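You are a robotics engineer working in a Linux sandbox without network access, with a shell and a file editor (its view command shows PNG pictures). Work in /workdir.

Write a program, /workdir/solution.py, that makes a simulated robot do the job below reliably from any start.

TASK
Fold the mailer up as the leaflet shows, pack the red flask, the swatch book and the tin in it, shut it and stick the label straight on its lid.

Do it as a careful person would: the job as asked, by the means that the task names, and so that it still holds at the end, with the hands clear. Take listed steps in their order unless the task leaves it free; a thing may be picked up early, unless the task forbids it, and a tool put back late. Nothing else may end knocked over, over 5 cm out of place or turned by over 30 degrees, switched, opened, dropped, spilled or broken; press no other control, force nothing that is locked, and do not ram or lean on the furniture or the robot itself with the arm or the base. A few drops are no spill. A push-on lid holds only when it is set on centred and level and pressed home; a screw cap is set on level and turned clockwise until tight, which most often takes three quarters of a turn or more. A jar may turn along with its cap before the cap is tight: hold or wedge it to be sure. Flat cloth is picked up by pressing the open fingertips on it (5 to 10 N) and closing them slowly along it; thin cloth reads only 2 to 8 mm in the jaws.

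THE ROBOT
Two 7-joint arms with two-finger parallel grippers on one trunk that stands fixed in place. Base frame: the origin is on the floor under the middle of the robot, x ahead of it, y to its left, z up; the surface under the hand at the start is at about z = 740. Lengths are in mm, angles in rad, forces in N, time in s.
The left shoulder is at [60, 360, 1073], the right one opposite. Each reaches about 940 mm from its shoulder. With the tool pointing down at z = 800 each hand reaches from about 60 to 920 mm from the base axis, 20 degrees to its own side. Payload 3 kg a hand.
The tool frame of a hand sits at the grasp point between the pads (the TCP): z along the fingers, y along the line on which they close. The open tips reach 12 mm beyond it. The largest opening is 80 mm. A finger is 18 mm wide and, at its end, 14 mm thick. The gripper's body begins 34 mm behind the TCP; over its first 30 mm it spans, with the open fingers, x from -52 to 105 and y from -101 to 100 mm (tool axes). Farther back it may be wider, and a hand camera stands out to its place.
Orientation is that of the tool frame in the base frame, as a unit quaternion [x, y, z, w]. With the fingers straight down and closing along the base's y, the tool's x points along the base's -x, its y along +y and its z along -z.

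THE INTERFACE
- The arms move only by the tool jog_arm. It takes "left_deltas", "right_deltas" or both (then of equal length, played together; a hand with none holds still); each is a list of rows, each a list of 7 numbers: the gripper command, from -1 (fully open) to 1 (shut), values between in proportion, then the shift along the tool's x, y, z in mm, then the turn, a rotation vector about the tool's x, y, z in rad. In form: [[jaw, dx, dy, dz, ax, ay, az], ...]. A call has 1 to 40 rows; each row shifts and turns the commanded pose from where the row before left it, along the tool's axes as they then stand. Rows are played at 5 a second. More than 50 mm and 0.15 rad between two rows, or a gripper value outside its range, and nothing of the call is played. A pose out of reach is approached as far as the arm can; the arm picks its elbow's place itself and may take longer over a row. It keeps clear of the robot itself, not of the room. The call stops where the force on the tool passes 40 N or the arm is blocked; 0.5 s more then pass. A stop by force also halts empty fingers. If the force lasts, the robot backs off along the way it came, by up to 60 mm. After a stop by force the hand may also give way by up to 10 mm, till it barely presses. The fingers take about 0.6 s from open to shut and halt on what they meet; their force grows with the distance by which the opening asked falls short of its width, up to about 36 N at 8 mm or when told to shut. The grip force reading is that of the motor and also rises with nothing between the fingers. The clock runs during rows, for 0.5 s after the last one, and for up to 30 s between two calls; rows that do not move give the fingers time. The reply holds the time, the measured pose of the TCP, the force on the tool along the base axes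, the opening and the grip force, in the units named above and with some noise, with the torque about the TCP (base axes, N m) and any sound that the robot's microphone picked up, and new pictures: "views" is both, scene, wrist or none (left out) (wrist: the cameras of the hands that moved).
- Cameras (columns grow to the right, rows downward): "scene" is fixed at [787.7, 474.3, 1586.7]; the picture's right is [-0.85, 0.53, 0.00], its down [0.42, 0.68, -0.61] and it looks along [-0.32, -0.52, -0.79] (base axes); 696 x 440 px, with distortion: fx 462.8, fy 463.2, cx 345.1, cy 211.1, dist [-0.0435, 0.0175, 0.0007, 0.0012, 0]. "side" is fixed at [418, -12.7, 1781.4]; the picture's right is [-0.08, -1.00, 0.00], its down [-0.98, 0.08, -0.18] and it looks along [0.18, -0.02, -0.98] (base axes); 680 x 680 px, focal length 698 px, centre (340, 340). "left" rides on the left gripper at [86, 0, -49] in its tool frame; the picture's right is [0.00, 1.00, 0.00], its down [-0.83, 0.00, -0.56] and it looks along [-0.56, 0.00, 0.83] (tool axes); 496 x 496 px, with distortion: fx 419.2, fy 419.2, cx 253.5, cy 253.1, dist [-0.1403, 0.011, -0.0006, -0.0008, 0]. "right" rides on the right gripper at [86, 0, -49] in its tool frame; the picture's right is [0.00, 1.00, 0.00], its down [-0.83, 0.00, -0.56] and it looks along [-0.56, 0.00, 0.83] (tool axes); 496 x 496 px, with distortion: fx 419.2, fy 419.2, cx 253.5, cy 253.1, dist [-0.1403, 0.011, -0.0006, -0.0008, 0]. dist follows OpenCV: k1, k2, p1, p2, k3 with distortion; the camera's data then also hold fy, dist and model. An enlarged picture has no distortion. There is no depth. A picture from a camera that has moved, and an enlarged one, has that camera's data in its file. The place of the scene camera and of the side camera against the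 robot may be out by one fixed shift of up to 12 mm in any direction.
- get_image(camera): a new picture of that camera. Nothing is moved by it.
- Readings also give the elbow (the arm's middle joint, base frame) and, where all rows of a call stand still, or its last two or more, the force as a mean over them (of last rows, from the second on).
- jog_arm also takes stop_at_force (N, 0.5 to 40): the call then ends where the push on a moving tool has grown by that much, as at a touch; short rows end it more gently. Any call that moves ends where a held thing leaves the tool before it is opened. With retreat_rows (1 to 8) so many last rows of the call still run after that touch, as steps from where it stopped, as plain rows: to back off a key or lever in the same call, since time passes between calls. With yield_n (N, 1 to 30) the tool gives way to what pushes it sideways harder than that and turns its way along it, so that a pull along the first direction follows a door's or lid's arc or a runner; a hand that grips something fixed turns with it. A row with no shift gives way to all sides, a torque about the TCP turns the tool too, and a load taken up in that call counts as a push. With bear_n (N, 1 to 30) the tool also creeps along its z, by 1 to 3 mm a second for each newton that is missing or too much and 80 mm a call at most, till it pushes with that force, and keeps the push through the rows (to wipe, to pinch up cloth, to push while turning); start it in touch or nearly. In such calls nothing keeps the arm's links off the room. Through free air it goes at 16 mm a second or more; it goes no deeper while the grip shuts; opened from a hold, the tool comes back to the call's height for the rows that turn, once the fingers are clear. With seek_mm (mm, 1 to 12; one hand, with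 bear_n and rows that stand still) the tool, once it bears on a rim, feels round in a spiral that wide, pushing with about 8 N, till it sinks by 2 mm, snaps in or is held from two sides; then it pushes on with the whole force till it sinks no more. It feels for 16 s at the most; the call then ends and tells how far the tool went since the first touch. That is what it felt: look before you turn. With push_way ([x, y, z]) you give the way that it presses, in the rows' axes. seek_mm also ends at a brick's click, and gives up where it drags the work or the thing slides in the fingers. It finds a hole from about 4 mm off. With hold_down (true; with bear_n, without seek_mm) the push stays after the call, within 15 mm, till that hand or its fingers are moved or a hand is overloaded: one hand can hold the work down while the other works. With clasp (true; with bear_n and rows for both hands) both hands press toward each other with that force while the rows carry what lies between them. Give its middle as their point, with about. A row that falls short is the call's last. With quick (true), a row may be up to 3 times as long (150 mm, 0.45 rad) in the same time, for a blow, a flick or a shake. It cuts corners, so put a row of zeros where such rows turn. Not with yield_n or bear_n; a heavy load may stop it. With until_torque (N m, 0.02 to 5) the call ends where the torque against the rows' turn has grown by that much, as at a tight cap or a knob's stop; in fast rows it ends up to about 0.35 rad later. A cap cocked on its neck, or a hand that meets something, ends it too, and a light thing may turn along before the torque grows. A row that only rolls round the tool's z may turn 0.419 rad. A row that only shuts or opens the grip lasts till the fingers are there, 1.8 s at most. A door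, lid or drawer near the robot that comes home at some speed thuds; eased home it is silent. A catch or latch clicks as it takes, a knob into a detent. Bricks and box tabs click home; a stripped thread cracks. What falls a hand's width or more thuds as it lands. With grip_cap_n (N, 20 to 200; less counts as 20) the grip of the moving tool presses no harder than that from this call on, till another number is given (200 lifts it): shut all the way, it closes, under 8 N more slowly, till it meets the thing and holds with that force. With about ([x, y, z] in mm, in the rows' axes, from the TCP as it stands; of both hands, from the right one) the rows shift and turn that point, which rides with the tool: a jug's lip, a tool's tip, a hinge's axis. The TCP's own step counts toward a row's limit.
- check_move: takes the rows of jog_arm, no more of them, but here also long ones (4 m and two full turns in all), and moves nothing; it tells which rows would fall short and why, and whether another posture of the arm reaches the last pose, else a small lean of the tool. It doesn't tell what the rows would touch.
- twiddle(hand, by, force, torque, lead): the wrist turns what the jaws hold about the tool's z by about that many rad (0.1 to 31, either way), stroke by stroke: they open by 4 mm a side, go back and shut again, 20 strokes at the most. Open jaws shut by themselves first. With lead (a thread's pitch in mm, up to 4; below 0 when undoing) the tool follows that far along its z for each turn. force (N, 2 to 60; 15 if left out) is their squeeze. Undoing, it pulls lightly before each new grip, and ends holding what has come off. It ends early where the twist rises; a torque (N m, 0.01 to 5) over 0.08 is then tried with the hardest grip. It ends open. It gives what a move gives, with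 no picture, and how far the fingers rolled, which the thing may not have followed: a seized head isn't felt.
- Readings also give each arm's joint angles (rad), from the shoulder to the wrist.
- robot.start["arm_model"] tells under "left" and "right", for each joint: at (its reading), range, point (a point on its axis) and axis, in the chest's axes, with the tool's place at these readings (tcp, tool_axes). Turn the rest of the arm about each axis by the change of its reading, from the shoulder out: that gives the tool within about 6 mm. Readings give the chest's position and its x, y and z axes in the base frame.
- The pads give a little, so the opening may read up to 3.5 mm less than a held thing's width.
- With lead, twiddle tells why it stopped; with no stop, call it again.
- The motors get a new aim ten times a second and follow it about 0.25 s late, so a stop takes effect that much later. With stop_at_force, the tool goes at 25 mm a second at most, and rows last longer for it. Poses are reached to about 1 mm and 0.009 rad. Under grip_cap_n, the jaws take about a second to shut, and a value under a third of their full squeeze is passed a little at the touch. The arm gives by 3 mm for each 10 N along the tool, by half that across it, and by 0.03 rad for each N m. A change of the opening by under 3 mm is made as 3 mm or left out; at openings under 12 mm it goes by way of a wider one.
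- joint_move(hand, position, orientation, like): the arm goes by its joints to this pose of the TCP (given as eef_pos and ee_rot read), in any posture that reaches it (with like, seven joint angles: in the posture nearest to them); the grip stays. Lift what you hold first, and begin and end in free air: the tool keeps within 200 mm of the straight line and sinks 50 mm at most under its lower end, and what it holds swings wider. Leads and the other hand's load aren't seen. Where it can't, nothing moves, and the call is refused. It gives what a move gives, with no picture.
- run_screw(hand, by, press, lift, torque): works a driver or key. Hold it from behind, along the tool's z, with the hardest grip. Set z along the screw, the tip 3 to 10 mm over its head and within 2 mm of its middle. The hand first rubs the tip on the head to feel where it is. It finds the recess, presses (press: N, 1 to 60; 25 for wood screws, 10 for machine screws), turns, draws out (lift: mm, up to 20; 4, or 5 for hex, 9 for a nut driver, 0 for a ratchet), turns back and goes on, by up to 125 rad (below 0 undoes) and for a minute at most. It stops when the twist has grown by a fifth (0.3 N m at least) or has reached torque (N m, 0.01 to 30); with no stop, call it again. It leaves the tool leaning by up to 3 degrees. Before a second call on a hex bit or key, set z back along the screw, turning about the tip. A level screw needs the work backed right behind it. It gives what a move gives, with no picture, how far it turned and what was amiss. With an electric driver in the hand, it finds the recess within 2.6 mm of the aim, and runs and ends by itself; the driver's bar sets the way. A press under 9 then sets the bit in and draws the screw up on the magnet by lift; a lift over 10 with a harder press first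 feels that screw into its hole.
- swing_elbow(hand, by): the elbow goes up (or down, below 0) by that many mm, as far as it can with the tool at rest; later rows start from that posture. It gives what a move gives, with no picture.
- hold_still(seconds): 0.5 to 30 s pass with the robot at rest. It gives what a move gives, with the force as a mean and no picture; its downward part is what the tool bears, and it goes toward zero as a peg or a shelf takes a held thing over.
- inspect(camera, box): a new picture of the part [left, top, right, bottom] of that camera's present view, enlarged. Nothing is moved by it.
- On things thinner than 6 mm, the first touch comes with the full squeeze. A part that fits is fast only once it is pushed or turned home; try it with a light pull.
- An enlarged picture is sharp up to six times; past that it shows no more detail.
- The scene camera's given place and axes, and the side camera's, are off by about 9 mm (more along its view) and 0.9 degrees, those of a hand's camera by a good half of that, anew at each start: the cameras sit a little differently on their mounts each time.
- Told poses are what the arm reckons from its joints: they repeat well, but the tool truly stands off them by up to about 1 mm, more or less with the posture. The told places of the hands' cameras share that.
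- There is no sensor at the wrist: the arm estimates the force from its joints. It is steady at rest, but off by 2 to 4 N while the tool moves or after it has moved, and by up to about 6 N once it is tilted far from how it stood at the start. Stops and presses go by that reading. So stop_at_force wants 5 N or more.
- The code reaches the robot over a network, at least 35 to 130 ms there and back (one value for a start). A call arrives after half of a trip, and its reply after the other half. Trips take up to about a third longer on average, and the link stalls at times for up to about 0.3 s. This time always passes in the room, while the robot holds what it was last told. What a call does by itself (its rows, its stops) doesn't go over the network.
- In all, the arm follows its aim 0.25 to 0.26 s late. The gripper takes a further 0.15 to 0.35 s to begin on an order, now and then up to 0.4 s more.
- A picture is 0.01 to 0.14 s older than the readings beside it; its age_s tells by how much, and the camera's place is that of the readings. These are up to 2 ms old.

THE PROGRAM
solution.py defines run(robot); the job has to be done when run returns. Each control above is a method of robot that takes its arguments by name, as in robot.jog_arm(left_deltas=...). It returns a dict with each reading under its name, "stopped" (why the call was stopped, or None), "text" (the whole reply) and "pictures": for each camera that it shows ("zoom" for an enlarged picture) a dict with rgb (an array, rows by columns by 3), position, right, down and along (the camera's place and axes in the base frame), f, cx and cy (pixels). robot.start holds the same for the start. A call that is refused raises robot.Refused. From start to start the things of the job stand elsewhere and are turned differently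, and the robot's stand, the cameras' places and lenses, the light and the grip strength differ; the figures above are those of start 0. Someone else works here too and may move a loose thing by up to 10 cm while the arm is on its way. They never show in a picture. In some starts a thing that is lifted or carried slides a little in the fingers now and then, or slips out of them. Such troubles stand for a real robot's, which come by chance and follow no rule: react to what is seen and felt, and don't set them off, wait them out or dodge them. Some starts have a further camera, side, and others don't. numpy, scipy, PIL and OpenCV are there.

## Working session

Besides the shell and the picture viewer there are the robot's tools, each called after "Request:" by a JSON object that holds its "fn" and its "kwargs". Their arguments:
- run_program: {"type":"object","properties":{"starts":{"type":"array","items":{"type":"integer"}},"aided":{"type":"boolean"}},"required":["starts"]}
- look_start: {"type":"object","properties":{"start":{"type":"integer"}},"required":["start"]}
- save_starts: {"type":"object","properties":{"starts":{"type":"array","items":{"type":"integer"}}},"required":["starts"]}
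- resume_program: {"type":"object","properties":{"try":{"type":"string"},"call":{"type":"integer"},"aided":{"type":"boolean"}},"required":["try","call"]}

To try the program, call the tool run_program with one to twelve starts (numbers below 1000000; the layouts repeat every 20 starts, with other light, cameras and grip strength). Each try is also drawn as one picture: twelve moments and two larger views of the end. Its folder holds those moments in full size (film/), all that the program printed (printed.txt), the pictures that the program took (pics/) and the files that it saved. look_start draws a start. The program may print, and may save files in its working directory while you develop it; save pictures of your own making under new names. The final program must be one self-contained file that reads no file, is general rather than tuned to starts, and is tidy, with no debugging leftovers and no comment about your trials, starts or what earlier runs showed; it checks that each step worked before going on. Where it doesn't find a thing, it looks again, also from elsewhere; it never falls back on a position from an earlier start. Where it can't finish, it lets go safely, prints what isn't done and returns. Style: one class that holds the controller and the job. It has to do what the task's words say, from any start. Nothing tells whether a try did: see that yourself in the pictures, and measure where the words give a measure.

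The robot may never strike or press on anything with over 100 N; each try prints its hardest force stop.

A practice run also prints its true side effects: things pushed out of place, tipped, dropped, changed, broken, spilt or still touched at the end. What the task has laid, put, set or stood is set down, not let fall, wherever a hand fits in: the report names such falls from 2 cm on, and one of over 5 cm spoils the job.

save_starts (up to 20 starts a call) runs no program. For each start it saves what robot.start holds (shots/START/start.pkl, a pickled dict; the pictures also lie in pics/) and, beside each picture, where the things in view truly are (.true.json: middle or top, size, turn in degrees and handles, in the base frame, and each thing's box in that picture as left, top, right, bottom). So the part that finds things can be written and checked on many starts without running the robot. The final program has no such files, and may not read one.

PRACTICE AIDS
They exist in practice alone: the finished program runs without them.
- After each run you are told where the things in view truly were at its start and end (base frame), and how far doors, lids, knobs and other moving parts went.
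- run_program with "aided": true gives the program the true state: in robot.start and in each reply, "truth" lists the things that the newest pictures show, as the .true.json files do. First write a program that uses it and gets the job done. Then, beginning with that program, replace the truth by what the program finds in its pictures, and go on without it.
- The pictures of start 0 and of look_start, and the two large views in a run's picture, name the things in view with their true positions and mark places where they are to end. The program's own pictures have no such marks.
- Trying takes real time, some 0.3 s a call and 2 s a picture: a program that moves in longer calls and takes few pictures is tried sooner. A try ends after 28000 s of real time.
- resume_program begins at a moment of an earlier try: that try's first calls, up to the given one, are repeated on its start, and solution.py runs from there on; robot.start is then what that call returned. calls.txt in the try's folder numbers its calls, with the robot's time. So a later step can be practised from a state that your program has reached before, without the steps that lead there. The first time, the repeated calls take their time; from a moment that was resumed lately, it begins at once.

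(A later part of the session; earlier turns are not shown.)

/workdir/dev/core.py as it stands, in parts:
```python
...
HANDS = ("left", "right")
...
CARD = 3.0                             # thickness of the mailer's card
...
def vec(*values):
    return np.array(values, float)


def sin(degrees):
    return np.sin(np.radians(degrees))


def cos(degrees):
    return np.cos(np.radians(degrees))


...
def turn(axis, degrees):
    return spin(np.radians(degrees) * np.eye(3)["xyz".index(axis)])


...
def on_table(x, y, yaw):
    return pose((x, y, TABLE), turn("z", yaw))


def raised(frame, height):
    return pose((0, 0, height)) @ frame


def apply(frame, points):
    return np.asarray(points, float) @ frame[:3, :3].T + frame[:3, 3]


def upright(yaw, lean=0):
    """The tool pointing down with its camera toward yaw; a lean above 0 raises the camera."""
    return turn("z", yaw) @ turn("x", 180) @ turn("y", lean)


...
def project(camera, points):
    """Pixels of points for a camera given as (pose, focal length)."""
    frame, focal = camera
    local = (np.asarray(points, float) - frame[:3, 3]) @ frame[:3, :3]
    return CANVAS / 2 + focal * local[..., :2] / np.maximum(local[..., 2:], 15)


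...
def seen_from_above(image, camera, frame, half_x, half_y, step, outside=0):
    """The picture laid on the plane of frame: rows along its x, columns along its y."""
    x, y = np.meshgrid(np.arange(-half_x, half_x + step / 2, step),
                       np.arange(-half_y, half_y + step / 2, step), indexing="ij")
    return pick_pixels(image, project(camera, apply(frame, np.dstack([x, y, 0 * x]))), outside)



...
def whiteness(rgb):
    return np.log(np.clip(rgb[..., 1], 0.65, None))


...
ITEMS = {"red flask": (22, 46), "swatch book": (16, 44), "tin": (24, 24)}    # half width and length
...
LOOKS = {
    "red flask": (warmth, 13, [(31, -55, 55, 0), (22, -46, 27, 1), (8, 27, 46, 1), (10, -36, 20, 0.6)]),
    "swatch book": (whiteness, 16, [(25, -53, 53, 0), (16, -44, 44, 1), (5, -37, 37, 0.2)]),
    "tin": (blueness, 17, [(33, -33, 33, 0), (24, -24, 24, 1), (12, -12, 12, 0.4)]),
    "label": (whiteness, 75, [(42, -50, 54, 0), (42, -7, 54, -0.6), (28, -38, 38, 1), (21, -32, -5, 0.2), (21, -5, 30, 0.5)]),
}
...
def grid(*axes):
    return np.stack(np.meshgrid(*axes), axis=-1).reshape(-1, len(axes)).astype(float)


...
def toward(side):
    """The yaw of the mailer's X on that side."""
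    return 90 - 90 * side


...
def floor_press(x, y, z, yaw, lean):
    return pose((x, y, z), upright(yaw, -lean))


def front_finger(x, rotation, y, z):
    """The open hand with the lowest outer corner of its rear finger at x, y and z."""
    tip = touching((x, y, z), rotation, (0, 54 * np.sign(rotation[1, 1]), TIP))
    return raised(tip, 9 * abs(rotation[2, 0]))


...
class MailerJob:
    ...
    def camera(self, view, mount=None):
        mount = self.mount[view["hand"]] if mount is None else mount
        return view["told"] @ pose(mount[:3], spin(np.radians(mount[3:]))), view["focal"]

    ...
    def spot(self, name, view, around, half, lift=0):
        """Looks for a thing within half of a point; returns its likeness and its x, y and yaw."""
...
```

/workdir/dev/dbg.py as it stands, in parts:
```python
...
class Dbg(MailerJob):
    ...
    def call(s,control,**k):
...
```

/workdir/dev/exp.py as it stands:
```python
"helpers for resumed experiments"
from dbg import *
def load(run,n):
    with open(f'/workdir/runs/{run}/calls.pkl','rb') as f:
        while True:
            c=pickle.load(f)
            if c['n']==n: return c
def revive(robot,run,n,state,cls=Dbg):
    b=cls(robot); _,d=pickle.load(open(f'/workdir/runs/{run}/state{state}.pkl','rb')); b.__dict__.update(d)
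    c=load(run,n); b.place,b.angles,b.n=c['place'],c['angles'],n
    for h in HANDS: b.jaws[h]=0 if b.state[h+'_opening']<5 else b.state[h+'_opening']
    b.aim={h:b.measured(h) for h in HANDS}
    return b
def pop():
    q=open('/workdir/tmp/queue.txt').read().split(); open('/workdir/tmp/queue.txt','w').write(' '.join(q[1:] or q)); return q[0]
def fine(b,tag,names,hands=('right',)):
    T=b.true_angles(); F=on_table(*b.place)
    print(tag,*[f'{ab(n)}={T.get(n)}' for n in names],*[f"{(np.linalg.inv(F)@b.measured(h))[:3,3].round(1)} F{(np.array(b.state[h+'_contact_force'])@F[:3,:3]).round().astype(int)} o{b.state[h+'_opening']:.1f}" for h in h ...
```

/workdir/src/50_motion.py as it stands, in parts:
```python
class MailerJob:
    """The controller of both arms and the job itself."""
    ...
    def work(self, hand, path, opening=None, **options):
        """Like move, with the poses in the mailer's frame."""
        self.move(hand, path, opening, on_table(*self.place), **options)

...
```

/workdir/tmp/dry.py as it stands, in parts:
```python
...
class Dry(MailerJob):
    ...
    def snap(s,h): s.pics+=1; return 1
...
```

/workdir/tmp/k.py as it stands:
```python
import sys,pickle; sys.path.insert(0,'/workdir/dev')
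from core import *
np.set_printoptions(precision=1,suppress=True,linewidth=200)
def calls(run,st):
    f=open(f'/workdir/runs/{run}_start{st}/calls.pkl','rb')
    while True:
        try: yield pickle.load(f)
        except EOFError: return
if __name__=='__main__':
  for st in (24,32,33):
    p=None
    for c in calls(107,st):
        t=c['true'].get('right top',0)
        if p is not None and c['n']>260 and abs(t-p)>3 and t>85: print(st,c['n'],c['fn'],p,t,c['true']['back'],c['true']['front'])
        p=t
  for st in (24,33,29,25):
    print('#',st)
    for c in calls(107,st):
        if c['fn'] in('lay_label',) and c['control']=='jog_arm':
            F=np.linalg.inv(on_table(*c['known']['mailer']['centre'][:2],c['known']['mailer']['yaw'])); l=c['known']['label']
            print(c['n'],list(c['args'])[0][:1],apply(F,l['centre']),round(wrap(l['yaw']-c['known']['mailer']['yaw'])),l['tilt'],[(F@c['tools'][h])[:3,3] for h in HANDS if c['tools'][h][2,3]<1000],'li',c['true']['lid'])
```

```bash
cd /workdir; cat > tmp/v.py <<'E'
import sys; sys.path.insert(0,'/workdir/tmp')
from k import *
from dry import Dry
J=Dry(1)
def view_of(c):
    j=J; h=c['args']['camera']; j.mount,j.tint=c['mount'],dict(c['tint']); j.place,j.angles=c['place'],c['angles']
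    for k in HANDS:
        j.state[k+'_joint angles']=c['joints'][k]; j.state[k+'_opening']=c['opening'][k]
        j.state[k+'_eef_pos']=c['tools'][k][:3,3]; j.state[k+'_ee_rot']=Rotation.from_matrix(c['tools'][k][:3,:3]).as_quat()
    j.call=lambda *a,**k: {'pictures':c['pictures']}
    return MailerJob.snap(j,h)
def rgb8(v): return np.clip(v['rgb']*170,0,255).astype('uint8')[...,::-1]
if __name__=='__main__':
    ims=[]
    for run,st,n in ((113,61,479),(109,41,464),(113,78,183),(113,78,185)):
        c=next(c for c in calls(run,st) if c['n']==n); v=view_of(c); t=c['known']['swatch book']
        p=seen_from_above(v['rgb'],J.camera(v),raised(on_table(*t['centre'][:2],t['yaw']),16),70,70,.5)
        w=seen_from_above(whiteness(v['rgb']),J.camera(v),raised(on_table(*t['centre'][:2],t['yaw']),16),70,70,.5)
        ims.append(np.vstack([cv2.resize(rgb8(v),(281,281)),np.clip(p*170,0,255).astype('uint8')[...,::-1],cv2.cvtColor(np.clip(128+w*300,0,255).astype('uint8'),8)]))
    cv2.imwrite('/workdir/tmp/a.png',np.hstack(ims))
E
python tmp/v.py
```

```text
(no output)
```

View /workdir/tmp/a.png

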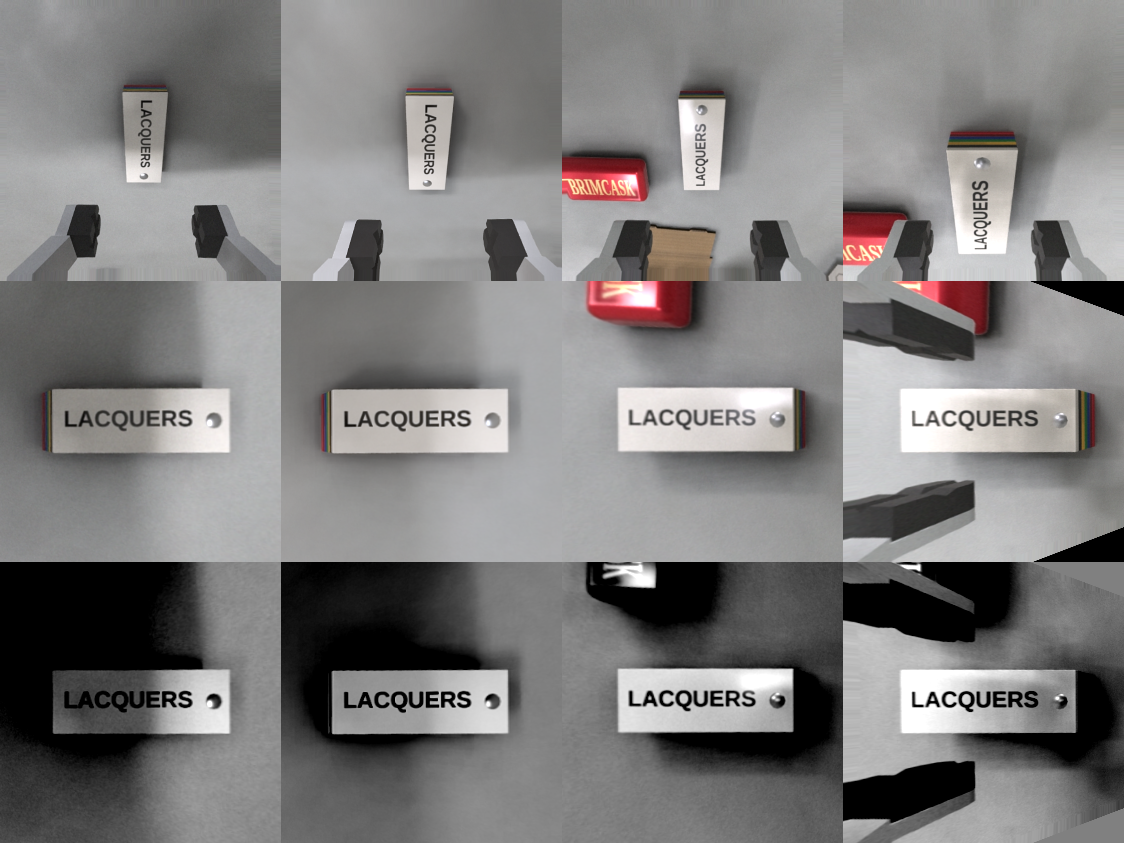

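```bash
cd /workdir; cat > tmp/ds.py <<'E'
import sys,glob; sys.path.insert(0,'/workdir/tmp')
from v import *
D=[]
for d in sorted(glob.glob('/workdir/runs/10[79]_start*')+glob.glob('/workdir/runs/113_start*')):
    run,st=d.split('/')[-1].split('_start'); first=0; prev=None
    for c in calls(run,st):
        if c['control']!='get_image' or c['args']['camera']=='scene': continue
        fn=c['fn']; h=c['args']['camera']
        if fn=='outlooks' and not (c['true'].get('lid',0)>85 and np.linalg.norm(c['tools'][h][:2,3]-c['known']['label']['centre'][:2])<110): continue
        if fn in('approach',): continue
        if fn in('overview','<listcomp>') and c['n']<10:   # use the calibrated mounts
            c['mount']=pickle.load(open(d+'/state1.pkl','rb'))[1]['mount']
        v=view_of(c); cam=J.camera(v)
        D.append(dict(id=(run,st,c['n']),fn=fn,rgb=v['rgb'].astype(np.float16),hidden=v['hidden'],cam=cam,hand=h,tool=c['tools'][h],known={n:(t['centre'],t['yaw'],t['tilt']) for n,t in c['known'].items()}))
import collections; print(collections.Counter(d['fn'] for d in D))
pickle.dump(D,open('/workdir/tmp/ds.pkl','wb'))
E
time python tmp/ds.py; ls -la tmp/ds.pkl; free -g | head -2
```

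```text
Counter({'pick_up': 182, 'overview': 122, 'lies_in_box': 102, 'reach_for': 74, 'is_still_there': 58, 'on_feeder': 57, 'outlooks': 33, 'has_straight_label': 17, 'press_label': 14})
-rw-r--r-- 1 agent agent 1447155080 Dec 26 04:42 tmp/ds.pkl
               total        used        free      shared  buff/cache   available
Mem:               3           0           2           0           0           3
real	0m19.955s
user	0m16.477s
sys	0m6.088s
```

```bash
cd /workdir; cat > tmp/ev.py <<'E'
import sys,pickle,collections,time; sys.path.insert(0,'/workdir/dev')
from core import *
import core
cv2.setNumThreads(1)
def cases():
    D=pickle.load(open('/workdir/tmp/ds.pkl','rb')); out=[]; feeder={}
    for d in D:
        K=d['known']; fn=d['fn']; key=d['id'][:2]
        if 'label' in K and abs(K['label'][0][2]-815)<1: feeder.setdefault(key,K['label'])
        def add(kind,name,lift=0,t=None):
            t=t or K[name]; p=vec(*t[0][:2],t[1]); px=project(d['cam'],vec(*t[0]))
            if np.abs(px-280).max()>230 or d['hidden'][int(px[1]),int(px[0])]: return
            h=LOOKS[name][1]+lift
            F=raised(on_table(*p[:2],0),h); pts=project(d['cam'],apply(F,grid((-200,200),(-200,200),(0,))))
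            out.append(dict(kind=kind,name=name,lift=lift,p=p,id=d['id'],rgb=np.clip(d['rgb'].astype(np.float32)*150,0,255).astype(np.uint8),hidden=np.packbits(d['hidden']>0),cam=d['cam']))
        if fn in('pick_up','reach_for','is_still_there'):
            n=min(ITEMS,key=lambda n:np.linalg.norm(K[n][0][:2]-d['tool'][:2,3]))
            if np.linalg.norm(K[n][0][:2]-d['tool'][:2,3])<25: add('near' if d['tool'][2,3]>820 else 'low',n)
        elif fn=='lies_in_box':
            for n in ITEMS:
                inside=np.linalg.norm(vec(*K[n][0][:2])-K['mailer'][0][:2])<80
                if inside: add('box',n,CARD)
                else: add('NObox',n,CARD,K['mailer'])
        elif fn in('on_feeder','outlooks') and key in feeder:
            add('feeder' if abs(K['label'][0][2]-815)<1 and K['label'][2]<5 else 'NOfeeder','label',0,feeder[key])
        elif fn in('has_straight_label','press_label') and abs(K['label'][0][2]-796)<3: add('lid','label',-18)
        elif fn=='overview':
            for n in LOOKS:
                if n in K and (d['hand']=='right')==(n=='label') and K[n][0][2] in(748,749,815): add('far',n)
    return out
if __name__=='__main__':
    C=cases(); pickle.dump(C,open('/workdir/tmp/cases.pkl','wb')); print(collections.Counter((c['kind'],c['name']) for c in C))
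E
python tmp/ev.py; rm tmp/ds.pkl; cat > tmp/ev2.py <<'E'
import sys,pickle,collections,time; sys.path.insert(0,'/workdir/dev')
from core import *
import core
cv2.setNumThreads(1)
def make(sharp,wide,eps):
    def band(im,step):
        im=im.astype(np.float32); a=cv2.GaussianBlur(im,(0,0),sharp/step) if sharp else im
        return a-cv2.GaussianBlur(im,(0,0),wide/step) if wide else a
    def bm(name,image,yaws,step):
        count,best=int(68/step),(-1,None,None); image=band(image,step)
        u,v=np.mgrid[-count:count+1,-count:count+1].astype(np.float32)*step
        for yaw in yaws:
            x,y=cos(yaw)*u+sin(yaw)*v,cos(yaw)*v-sin(yaw)*u
            x,y=(np.hypot(x,y),0*y) if name=='tin' else (np.abs(x),y)
            pattern,mask=np.zeros_like(u),np.zeros_like(u)
            for half,start,end,level in LOOKS[name][2]:
                share=np.clip(np.minimum(half-x,np.minimum(y-start,end-y))/step+.5,0,1)
                pattern,mask=pattern+share*(level-pattern),np.maximum(mask,share)
            pattern=band(pattern,step); mask/=mask.sum(); pattern-=(pattern*mask).sum()
            spread=cv2.filter2D(image**2,-1,mask)-cv2.filter2D(image,-1,mask)**2
            l=cv2.filter2D(image,-1,pattern*mask)/np.sqrt((spread+eps)*(pattern**2*mask).sum()); l=l[count:-count,count:-count]
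            at=np.unravel_index(l.argmax(),l.shape)
            if l[at]>best[0]: best=(l[at],(np.array(at)-(np.array(l.shape)-1)/2)*step,yaw)
        return best
    return bm
class S:
    camera=staticmethod(lambda v:v['cam'])
def run(tag,names,every=1):
    R=collections.defaultdict(list); rs=np.random.RandomState(0)
    for c in C[::every]:
        if c['name'] not in names: continue
        v=dict(rgb=c['rgb'].astype(np.float32)/150,hidden=np.unpackbits(c['hidden']).reshape(560,560),cam=c['cam'])
        half={'box':75,'NObox':75,'far':110,'low':15}.get(c['kind'],30)
        l,p=MailerJob.spot(S,c['name'],v,c['p']+rs.uniform(-4,4,3),(half,half),c['lift'])
        R[c['name'],c['kind']].append((l,np.linalg.norm((p-c['p'])[:2]),c['id']))
        if c['kind']in('near','far'):
            a=rs.uniform(0,360); o=c['p']+(half+60)*vec(cos(a),sin(a),0)*(1.4 if c['kind']=='far' else 1)
            R[c['name'],'NO'+c['kind']].append((MailerJob.spot(S,c['name'],v,o,(half,half))[0],0,c['id']))
    print('#',tag)
    for k in sorted(R):
        l=np.array([r[0] for r in R[k]]); e=np.array([r[1] for r in R[k]])
        print(' ',k[0][:4],k[1].ljust(8),len(l),*(['max',np.sort(l)[-3:].round(2)] if k[1][:2]=='NO' else ['min',np.sort(l)[:3].round(2),'med %.2f'%np.median(l),'err',np.sort(e)[-3:].round(1)]))
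C=pickle.load(open('/workdir/tmp/cases.pkl','rb'))
if __name__=='__main__':
    for a in sys.argv[2:]:
        if a!='0': core.best_match=make(*eval(a))
        t=time.time(); run(a,[n for n in LOOKS if n[0] in sys.argv[1]]); print(round(time.time()-t),flush=True)
E
(python tmp/ev2.py s 0 1.5,0,.005 > tmp/o1.txt &  python tmp/ev2.py s 1.5,12,.002 2,7,.001 > tmp/o2.txt; wait); cat tmp/o1.txt tmp/o2.txt
```

```text
Counter({('box', 'red flask'): 102, ('NObox', 'tin'): 69, ('box', 'swatch book'): 68, ('near', 'swatch book'): 67, ('near', 'red flask'): 62, ('near', 'tin'): 61, ('far', 'tin'): 58, ('far', 'label'): 58, ('feeder', 'label'): 57, ('far', 'swatch book'): 56, ('low', 'red flask'): 42, ('far', 'red flask'): 39, ('low', 'swatch book'): 37, ('low', 'tin'): 36, ('NObox', 'swatch book'): 34, ('box', 'tin'): 33, ('NOfeeder', 'label'): 29, ('lid', 'label'): 23})
Still running in the background as job /tmp/bash_jobs.1000/b8f8fea856fe (pid 17700).
```

```bash
cd /workdir; dev/T 113 60 24 34 | cut -c1-140; cat > solution.py <<'E'
import sys; sys.path.insert(0,'/workdir/dev')
from exp import *
def run(robot):
    b=revive(robot,'113_start60',31,1); x=-28
    rot=turn('x',-2)@upright(toward(-1),0)
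    def sync():
        b.call('get_image',camera='left'); m=b.known['mailer']; b.place=vec(*m['centre'][:2],m['yaw'])
    V=[(80,-28,46,30,10.3),(44,-28,46,30,10.3),(80,-28,30,30,10.3),(80,-28,46,15,7.3)]
    for rep in range(4):
        for o,hx,y,lean,z in V:
            hold=lambda z: floor_press(hx,y,z,90,lean); stop=''; fs=[]
            try:
                b.work('left',front_finger(x,rot,-120,6),mm=10)
                b.work('right',hold(26),o,mm=8,wait=3); b.work('right',hold(z),mm=2,wait=1)
                b.work('left',front_finger(x,rot,-116,.8),mm=4)
                for k in range(3):
                    b.work('left',[front_finger(x,rot,yy,.8) for yy in (-116,-106)],mm=1,wait=8)
                    fs.append([(np.array(b.state[h+'_contact_force'])@on_table(*b.place)[:3,:3]).round().astype(int).tolist() for h in HANDS])
                    b.work('left',front_finger(x,rot,-116,.8),mm=2)
                b.work('right',hold(26),mm=3)
            except RuntimeError as e: stop=str(e)[:40]; b.work('right',hold(26),mm=3)
            p=b.place; sync(); print((o,hx,y,lean),stop,fs[-1:],(np.linalg.inv(on_table(*p))@on_table(*b.place))[:2,3].round(),flush=True)
E
cat tmp/o1.txt tmp/o2.txt
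```

```text
[24] approach:1109 r:[-28 46 70] F[2 2 2] o80 get gap 481
[25] fold_front:1525 r:[-28 46 30] F[4 1 2] o80 g 493
[26] swing:853 r:[-28 46 30] F[4 0 2] o80 joi gap 135
[27] approach:1108 l:[-28 -194 83] F[0 0 0] o80 r:[-28 46 30] F[4 0 1] o80 g 142
travel left strain 4 off 0.7 0.005 [0.7 0.2 0. 2.5 0. 0.4 1.7]
[28] approach:1109 l:[-28 -194 83] F[0 0 0] o80 r:[-28 46 30] F[4 0 1] o80 get gap 142
[29] fold_front:1527 l:[-28 -194 83] F[0 1 0] o80 r:[-28 46 22] F[4 1 4] o80 g 139
[30] fold_front:1528 l:[-28 -194 83] F[0 1 0] o80 r:[-29 47 17] F[9 -2 22] o80 g 139
[31] find_edge:1497 l:[-28 -174 22] F[0 0 -1] o80 r:[-29 47 17] F[8 -2 22] o80 g 144
[32] feel:893 l:[-28 -173 17] F[-1 0 0] o80 r:[-29 47 17] F[8 -1 22] o80 g 146
[33] feel:893 l:[-28 -173 17] F[-2 1 0] o80 r:[-29 47 17] F[8 -2 22] o80 g 146
[34] feel:893 l:[-28 -174 16] F[-1 1 0] o80 r:[-29 47 17] F[8 -2 22] o80 g 146
# 0
  swat NObox    34 max [0.25 0.3  0.53]
  swat NOfar    56 max [0.48 0.49 0.5 ]
  swat NOnear   67 max [0.39 0.4  0.44]
  swat box      68 min [0.53 0.61 0.61] med 0.68 err [2.3 3.2 3.2]
  swat far      56 min [0.82 0.82 0.82] med 0.85 err [2.2 2.4 2.4]
  swat low      37 min [0.36 0.42 0.45] med 0.61 err [ 9.7 11.2 17.6]
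  swat near     67 min [0.47 0.48 0.48] med 0.73 err [2.8 2.8 4.8]
248
# 1.5,0,.005
  swat NObox    34 max [0.3  0.33 0.55]
  swat NOfar    56 max [0.51 0.53 0.54]
  swat NOnear   67 max [0.43 0.43 0.48]
  swat box      68 min [0.55 0.62 0.62] med 0.70 err [3.  3.4 3.6]
  swat far      56 min [0.85 0.86 0.86] med 0.89 err [1.8 2.2 2.4]
  swat low      37 min [0.35 0.41 0.43] med 0.62 err [11.2 16.2 17.6]
  swat near     67 min [0.45 0.46 0.46] med 0.76 err [2.7 2.8 5.1]
291
# 1.5,12,.002
  swat NObox    34 max [0.32 0.33 0.53]
  swat NOfar    56 max [0.5  0.5  0.53]
  swat NOnear   67 max [0.4  0.41 0.46]
  swat box      68 min [0.6  0.64 0.65] med 0.73 err [2.5 2.9 3.2]
  swat far      56 min [0.85 0.86 0.87] med 0.89 err [1.9 2.2 2.4]
  swat low      37 min [0.65 0.66 0.68] med 0.78 err [4.2 4.4 5.5]
  swat near     67 min [0.73 0.73 0.76] med 0.85 err [2.9 3.2 4.8]
273
```

Request:
{"fn": "resume_program", "kwargs": {"try": "113_start60", "call": 31, "aided": true}}

```text
start 60: the program ran to its end; ended at 143 s after 112 calls; force stops 0; side effects: none; picture: runs/114_start60/film.png
truly, at the start (base frame, mm): mailer middle [556.0, -63.0, 742.0], turned -123.0 degrees; red flask middle [471.0, 275.0, 749.0], turned 169.0 degrees; mailer inside top [560.0, -66.0, 743.0], turned -123.0 degrees; swatch book middle [657.0, 255.0, 748.0], turned 120.0 degrees; tin middle [552.0, 272.0, 749.0], turned 171.0 degrees; label middle [671.0, -326.0, 815.0], turned -122.0 degrees; mailer right outer wall middle [491.0, -165.0, 742.0], turned to 0.0 degrees (shut 90.0, open 0.0); mailer right wall top middle [474.0, -191.0, 742.0], turned to -0.0 degrees (shut 90.0, open 0.0); mailer right inner wall middle [458.0, -217.0, 742.0], turned to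 0.0 degrees (shut 90.0, open 0.0); mailer right back ear middle [564.0, -205.0, 742.0], turned to -0.0 degrees (shut 90.0, open 0.0); mailer right front ear middle [425.0, -115.0, 742.0], turned to -0.0 degrees (shut 90.0, open 0.0); mailer back wall middle [627.0, -109.0, 742.0], turned to -0.1 degrees (shut 90.0, open 0.0); mailer front wall middle [486.0, -18.0, 742.0], turned to -0.0 degrees (shut 90.0, open 0.0); mailer right lid wing middle [642.0, -240.0, 742.0], turned to 0.0 degrees (shut 90.0, open 0.0); mailer left inner wall middle [655.0, 90.0, 742.0], turned to 0.0 degrees (shut 90.0, open 0.0); mailer left front ear middle [549.0, 78.0, 742.0], turned to -0.0 degrees (shut 90.0, open 0.0)
truly, at the end (base frame, mm): mailer middle [557.0, -63.0, 742.0], turned -123.0 degrees; red flask middle [471.0, 275.0, 749.0], turned 169.0 degrees; mailer inside top [560.0, -66.0, 743.0], turned -123.0 degrees; swatch book middle [657.0, 255.0, 748.0], turned 120.0 degrees; tin middle [552.0, 272.0, 749.0], turned 171.0 degrees; label middle [671.0, -326.0, 815.0], turned -122.0 degrees; mailer back wall middle [628.0, -109.0, 741.0], turned to 0.0 degrees (shut 90.0, open 0.0); mailer front wall middle [486.0, -18.0, 742.0], turned to -0.0 degrees (shut 90.0, open 0.0); mailer left back ear middle [688.0, -12.0, 742.0], turned to 0.0 degrees (shut 90.0, open 0.0); mailer left outer wall middle [622.0, 38.0, 742.0], turned to 0.0 degrees (shut 90.0, open 0.0); mailer lid middle [697.0, -154.0, 742.0], turned to 0.0 degrees (shut 90.0, open 0.0); mailer left front ear middle [549.0, 78.0, 742.0], turned to -0.0 degrees (shut 90.0, open 0.0); mailer left wall top middle [639.0, 64.0, 742.0], turned to -0.0 degrees (shut 90.0, open 0.0); mailer left lid wing middle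 [753.0, -68.0, 742.0], turned to -0.0 degrees (shut 90.0, open 0.0); mailer right back ear middle [564.0, -205.0, 742.0], turned to 0.0 degrees (shut 90.0, open 0.0); mailer right outer wall middle [491.0, -165.0, 742.0], turned to 0.0 degrees (shut 90.0, open 0.0)
truly, parts that move: mailer right outer wall turns from 90 (shut) to 0 (open) degrees: 0 at the start, 0 to 0 on the way, 0 at the end; mailer right wall top turns from 90 (shut) to 0 (open) degrees: -0 at the start, -0 to -0 on the way, -0 at the end; mailer right inner wall turns from 90 (shut) to 0 (open) degrees: 0 at the start, 0 to 0 on the way, 0 at the end; mailer right back ear turns from 90 (shut) to 0 (open) degrees: -0 at the start, -0 to -0 on the way, 0 at the end; mailer right front ear turns from 90 (shut) to 0 (open) degrees: -0 at the start, -0 to -0 on the way, -0 at the end; mailer back wall turns from 90 (shut) to 0 (open) degrees: -0.1 at the start, -0.1 to 0 on the way, 0 at the end; mailer front wall turns from 90 (shut) to 0 (open) degrees: -0 at the start, -0 to -0 on the way, -0 at the end; mailer right lid wing turns from 90 (shut) to 0 (open) degrees: 0 at the start, 0 to 0 on the way, 0 at the end
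(80, -28, 46, 30) a path is out of reach [] [-1.  0.]
(44, -28, 46, 30) a path is out of reach [] [-0.  0.]
(80, -28, 30, 30) a path is out of reach [] [-0.  0.]
(80, -28, 46, 15) a path is out of reach [] [-0.  0.]
(80, -28, 46, 30) a path is out of reach [] [-0.  0.]
(44, -28, 46, 30) a path is out of reach [] [-0.  0.]
(80, -28, 30, 30) a path is out of reach [] [-0.  0.]
(80, -28, 46, 15) a path is out of reach [] [-0.  0.]
(80, -28, 46, 30) a path is out of reach [] [-0.  0.]
(44, -28, 46, 30) a path is out of reach [] [-0.  0.]
(80, -28, 30, 30) a path is out of reach [] [-0.  0.]
(80, -28, 46, 15) a path is out of reach [] [-0.  0.]
(80, -28, 46, 30) a path is out of reach [] [-0.  0.]
(44, -28, 46, 30) a path is out of reach [] [-0.  0.]
(80, -28, 30, 30) a path is out of reach [] [-0.  0.]
(80, -28, 46, 15) a path is out of reach [] [-0.  0.]
```

```bash
cd /workdir; tail -9 tmp/o2.txt; sed -i 's/run(a,\[n for n in LOOKS if n\[0\] in sys.argv\[1\]\])/run(a,[n for n in LOOKS if n[0] in sys.argv[1]],int(os.environ.get("EV",1)))/; s/^import sys,pickle/import os,sys,pickle/' tmp/ev2.py; (EV=2 nohup python tmp/ev2.py rtl 0 > tmp/o1.txt 2>&1 &); (EV=2 nohup python tmp/ev2.py rtl 1.5,12,.002 > tmp/o2.txt 2>&1 &); cat runs/114_start60/printed.txt
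```

```text
# 2,7,.001
  swat NObox    34 max [0.34 0.34 0.54]
  swat NOfar    56 max [0.51 0.51 0.53]
  swat NOnear   67 max [0.42 0.42 0.47]
  swat box      68 min [0.63 0.69 0.71] med 0.76 err [2.2 2.5 2.9]
  swat far      56 min [0.87 0.88 0.89] med 0.91 err [2.1 2.4 2.4]
  swat low      37 min [0.7  0.7  0.72] med 0.81 err [4.2 4.7 5.5]
  swat near     67 min [0.75 0.78 0.78] med 0.87 err [2.8 2.9 5.1]
346
(80, -28, 46, 30) a path is out of reach [] [-1.  0.]
(44, -28, 46, 30) a path is out of reach [] [-0.  0.]
(80, -28, 30, 30) a path is out of reach [] [-0.  0.]
(80, -28, 46, 15) a path is out of reach [] [-0.  0.]
(80, -28, 46, 30) a path is out of reach [] [-0.  0.]
(44, -28, 46, 30) a path is out of reach [] [-0.  0.]
(80, -28, 30, 30) a path is out of reach [] [-0.  0.]
(80, -28, 46, 15) a path is out of reach [] [-0.  0.]
(80, -28, 46, 30) a path is out of reach [] [-0.  0.]
(44, -28, 46, 30) a path is out of reach [] [-0.  0.]
(80, -28, 30, 30) a path is out of reach [] [-0.  0.]
(80, -28, 46, 15) a path is out of reach [] [-0.  0.]
(80, -28, 46, 30) a path is out of reach [] [-0.  0.]
(44, -28, 46, 30) a path is out of reach [] [-0.  0.]
(80, -28, 30, 30) a path is out of reach [] [-0.  0.]
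(80, -28, 46, 15) a path is out of reach [] [-0.  0.]
```

```bash
cd /workdir; cat tmp/o1.txt tmp/o2.txt; cat tmp/ev2.py; cat src/35_things.py
```

```text
import os,sys,pickle,collections,time; sys.path.insert(0,'/workdir/dev')
from core import *
import core
cv2.setNumThreads(1)
def make(sharp,wide,eps):
    def band(im,step):
        im=im.astype(np.float32); a=cv2.GaussianBlur(im,(0,0),sharp/step) if sharp else im
        return a-cv2.GaussianBlur(im,(0,0),wide/step) if wide else a
    def bm(name,image,yaws,step):
        count,best=int(68/step),(-1,None,None); image=band(image,step)
        u,v=np.mgrid[-count:count+1,-count:count+1].astype(np.float32)*step
        for yaw in yaws:
            x,y=cos(yaw)*u+sin(yaw)*v,cos(yaw)*v-sin(yaw)*u
            x,y=(np.hypot(x,y),0*y) if name=='tin' else (np.abs(x),y)
            pattern,mask=np.zeros_like(u),np.zeros_like(u)
            for half,start,end,level in LOOKS[name][2]:
                share=np.clip(np.minimum(half-x,np.minimum(y-start,end-y))/step+.5,0,1)
                pattern,mask=pattern+share*(level-pattern),np.maximum(mask,share)
            pattern=band(pattern,step); mask/=mask.sum(); pattern-=(pattern*mask).sum()
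            spread=cv2.filter2D(image**2,-1,mask)-cv2.filter2D(image,-1,mask)**2
            l=cv2.filter2D(image,-1,pattern*mask)/np.sqrt((spread+eps)*(pattern**2*mask).sum()); l=l[count:-count,count:-count]
            at=np.unravel_index(l.argmax(),l.shape)
            if l[at]>best[0]: best=(l[at],(np.array(at)-(np.array(l.shape)-1)/2)*step,yaw)
        return best
    return bm
class S:
    camera=staticmethod(lambda v:v['cam'])
def run(tag,names,every=1):
    R=collections.defaultdict(list); rs=np.random.RandomState(0)
    for c in C[::every]:
        if c['name'] not in names: continue
        v=dict(rgb=c['rgb'].astype(np.float32)/150,hidden=np.unpackbits(c['hidden']).reshape(560,560),cam=c['cam'])
        half={'box':75,'NObox':75,'far':110,'low':15}.get(c['kind'],30)
        l,p=MailerJob.spot(S,c['name'],v,c['p']+rs.uniform(-4,4,3),(half,half),c['lift'])
        R[c['name'],c['kind']].append((l,np.linalg.norm((p-c['p'])[:2]),c['id']))
        if c['kind']in('near','far'):
            a=rs.uniform(0,360); o=c['p']+(half+60)*vec(cos(a),sin(a),0)*(1.4 if c['kind']=='far' else 1)
            R[c['name'],'NO'+c['kind']].append((MailerJob.spot(S,c['name'],v,o,(half,half))[0],0,c['id']))
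    print('#',tag)
    for k in sorted(R):
        l=np.array([r[0] for r in R[k]]); e=np.array([r[1] for r in R[k]])
        print(' ',k[0][:4],k[1].ljust(8),len(l),*(['max',np.sort(l)[-3:].round(2)] if k[1][:2]=='NO' else ['min',np.sort(l)[:3].round(2),'med %.2f'%np.median(l),'err',np.sort(e)[-3:].round(1)]))
C=pickle.load(open('/workdir/tmp/cases.pkl','rb'))
if __name__=='__main__':
    for a in sys.argv[2:]:
        if a!='0': core.best_match=make(*eval(a))
        t=time.time(); run(a,[n for n in LOOKS if n[0] in sys.argv[1]],int(os.environ.get("EV",1))); print(round(time.time()-t),flush=True)


def warmth(rgb):
    red, _, blue = cv2.split(rgb)
    return np.clip((red - blue) / (red + blue + 0.1) / 0.3 - 0.9, 0, 1)


def blueness(rgb):
    red, _, blue = cv2.split(rgb)
    return np.clip((blue - red - 0.05) / 0.2, 0, 1)


def whiteness(rgb):
    return np.log(np.clip(rgb[..., 1], 0.65, None))


LIKE = 0.65                            # the least likeness at which a thing counts as found
ITEMS = {"red flask": (22, 46), "swatch book": (16, 44), "tin": (24, 24)}    # half width and length
GRASP_HEIGHT = {"red flask": 18, "swatch book": 17, "tin": 19}
PLACE_IN_BOX = {"red flask": (-31, 26.5), "swatch book": (37, 26.5), "tin": (4.5, 34)}    # X and height of the tool

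# How a thing looks from above: its colour, the height of its outline, and patches of that colour
# (half width, from and to along its length, level), the first of them being its surroundings.
LOOKS = {
    "red flask": (warmth, 13, [(31, -55, 55, 0), (22, -46, 27, 1), (8, 27, 46, 1), (10, -36, 20, 0.6)]),
    "swatch book": (whiteness, 16, [(25, -53, 53, 0), (16, -44, 44, 1), (5, -37, 37, 0.2)]),
    "tin": (blueness, 17, [(33, -33, 33, 0), (24, -24, 24, 1), (12, -12, 12, 0.4)]),
    "label": (whiteness, 75, [(42, -50, 54, 0), (42, -7, 54, -0.6), (28, -38, 38, 1), (21, -32, -5, 0.2), (21, -5, 30, 0.5)]),
}


def best_match(name, image, yaws, step):
    """Likeness, offset from the image's middle and yaw of the best match of a thing's look."""
    count, best = int(68 / step), (-1, None, None)
    u, v = np.mgrid[-count:count + 1, -count:count + 1].astype(np.float32) * step
    for yaw in yaws:
        x, y = cos(yaw) * u + sin(yaw) * v, cos(yaw) * v - sin(yaw) * u
        x, y = (np.hypot(x, y), 0 * y) if name == "tin" else (np.abs(x), y)
        pattern, mask = np.zeros_like(u), np.zeros_like(u)
        for half, start, end, level in LOOKS[name][2]:
            share = np.clip(np.minimum(half - x, np.minimum(y - start, end - y)) / step + 0.5, 0, 1)
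            pattern, mask = pattern + share * (level - pattern), np.maximum(mask, share)
        mask /= mask.sum()
        pattern -= (pattern * mask).sum()
        spread = cv2.filter2D(image ** 2, -1, mask) - cv2.filter2D(image, -1, mask) ** 2
        likeness = cv2.filter2D(image, -1, pattern * mask) / np.sqrt((spread + 0.005) * (pattern ** 2 * mask).sum())
        likeness = likeness[count:-count, count:-count]
        at = np.unravel_index(likeness.argmax(), likeness.shape)
        if likeness[at] > best[0]:
            best = (likeness[at], (np.array(at) - (np.array(likeness.shape) - 1) / 2) * step, yaw)
    return best
```

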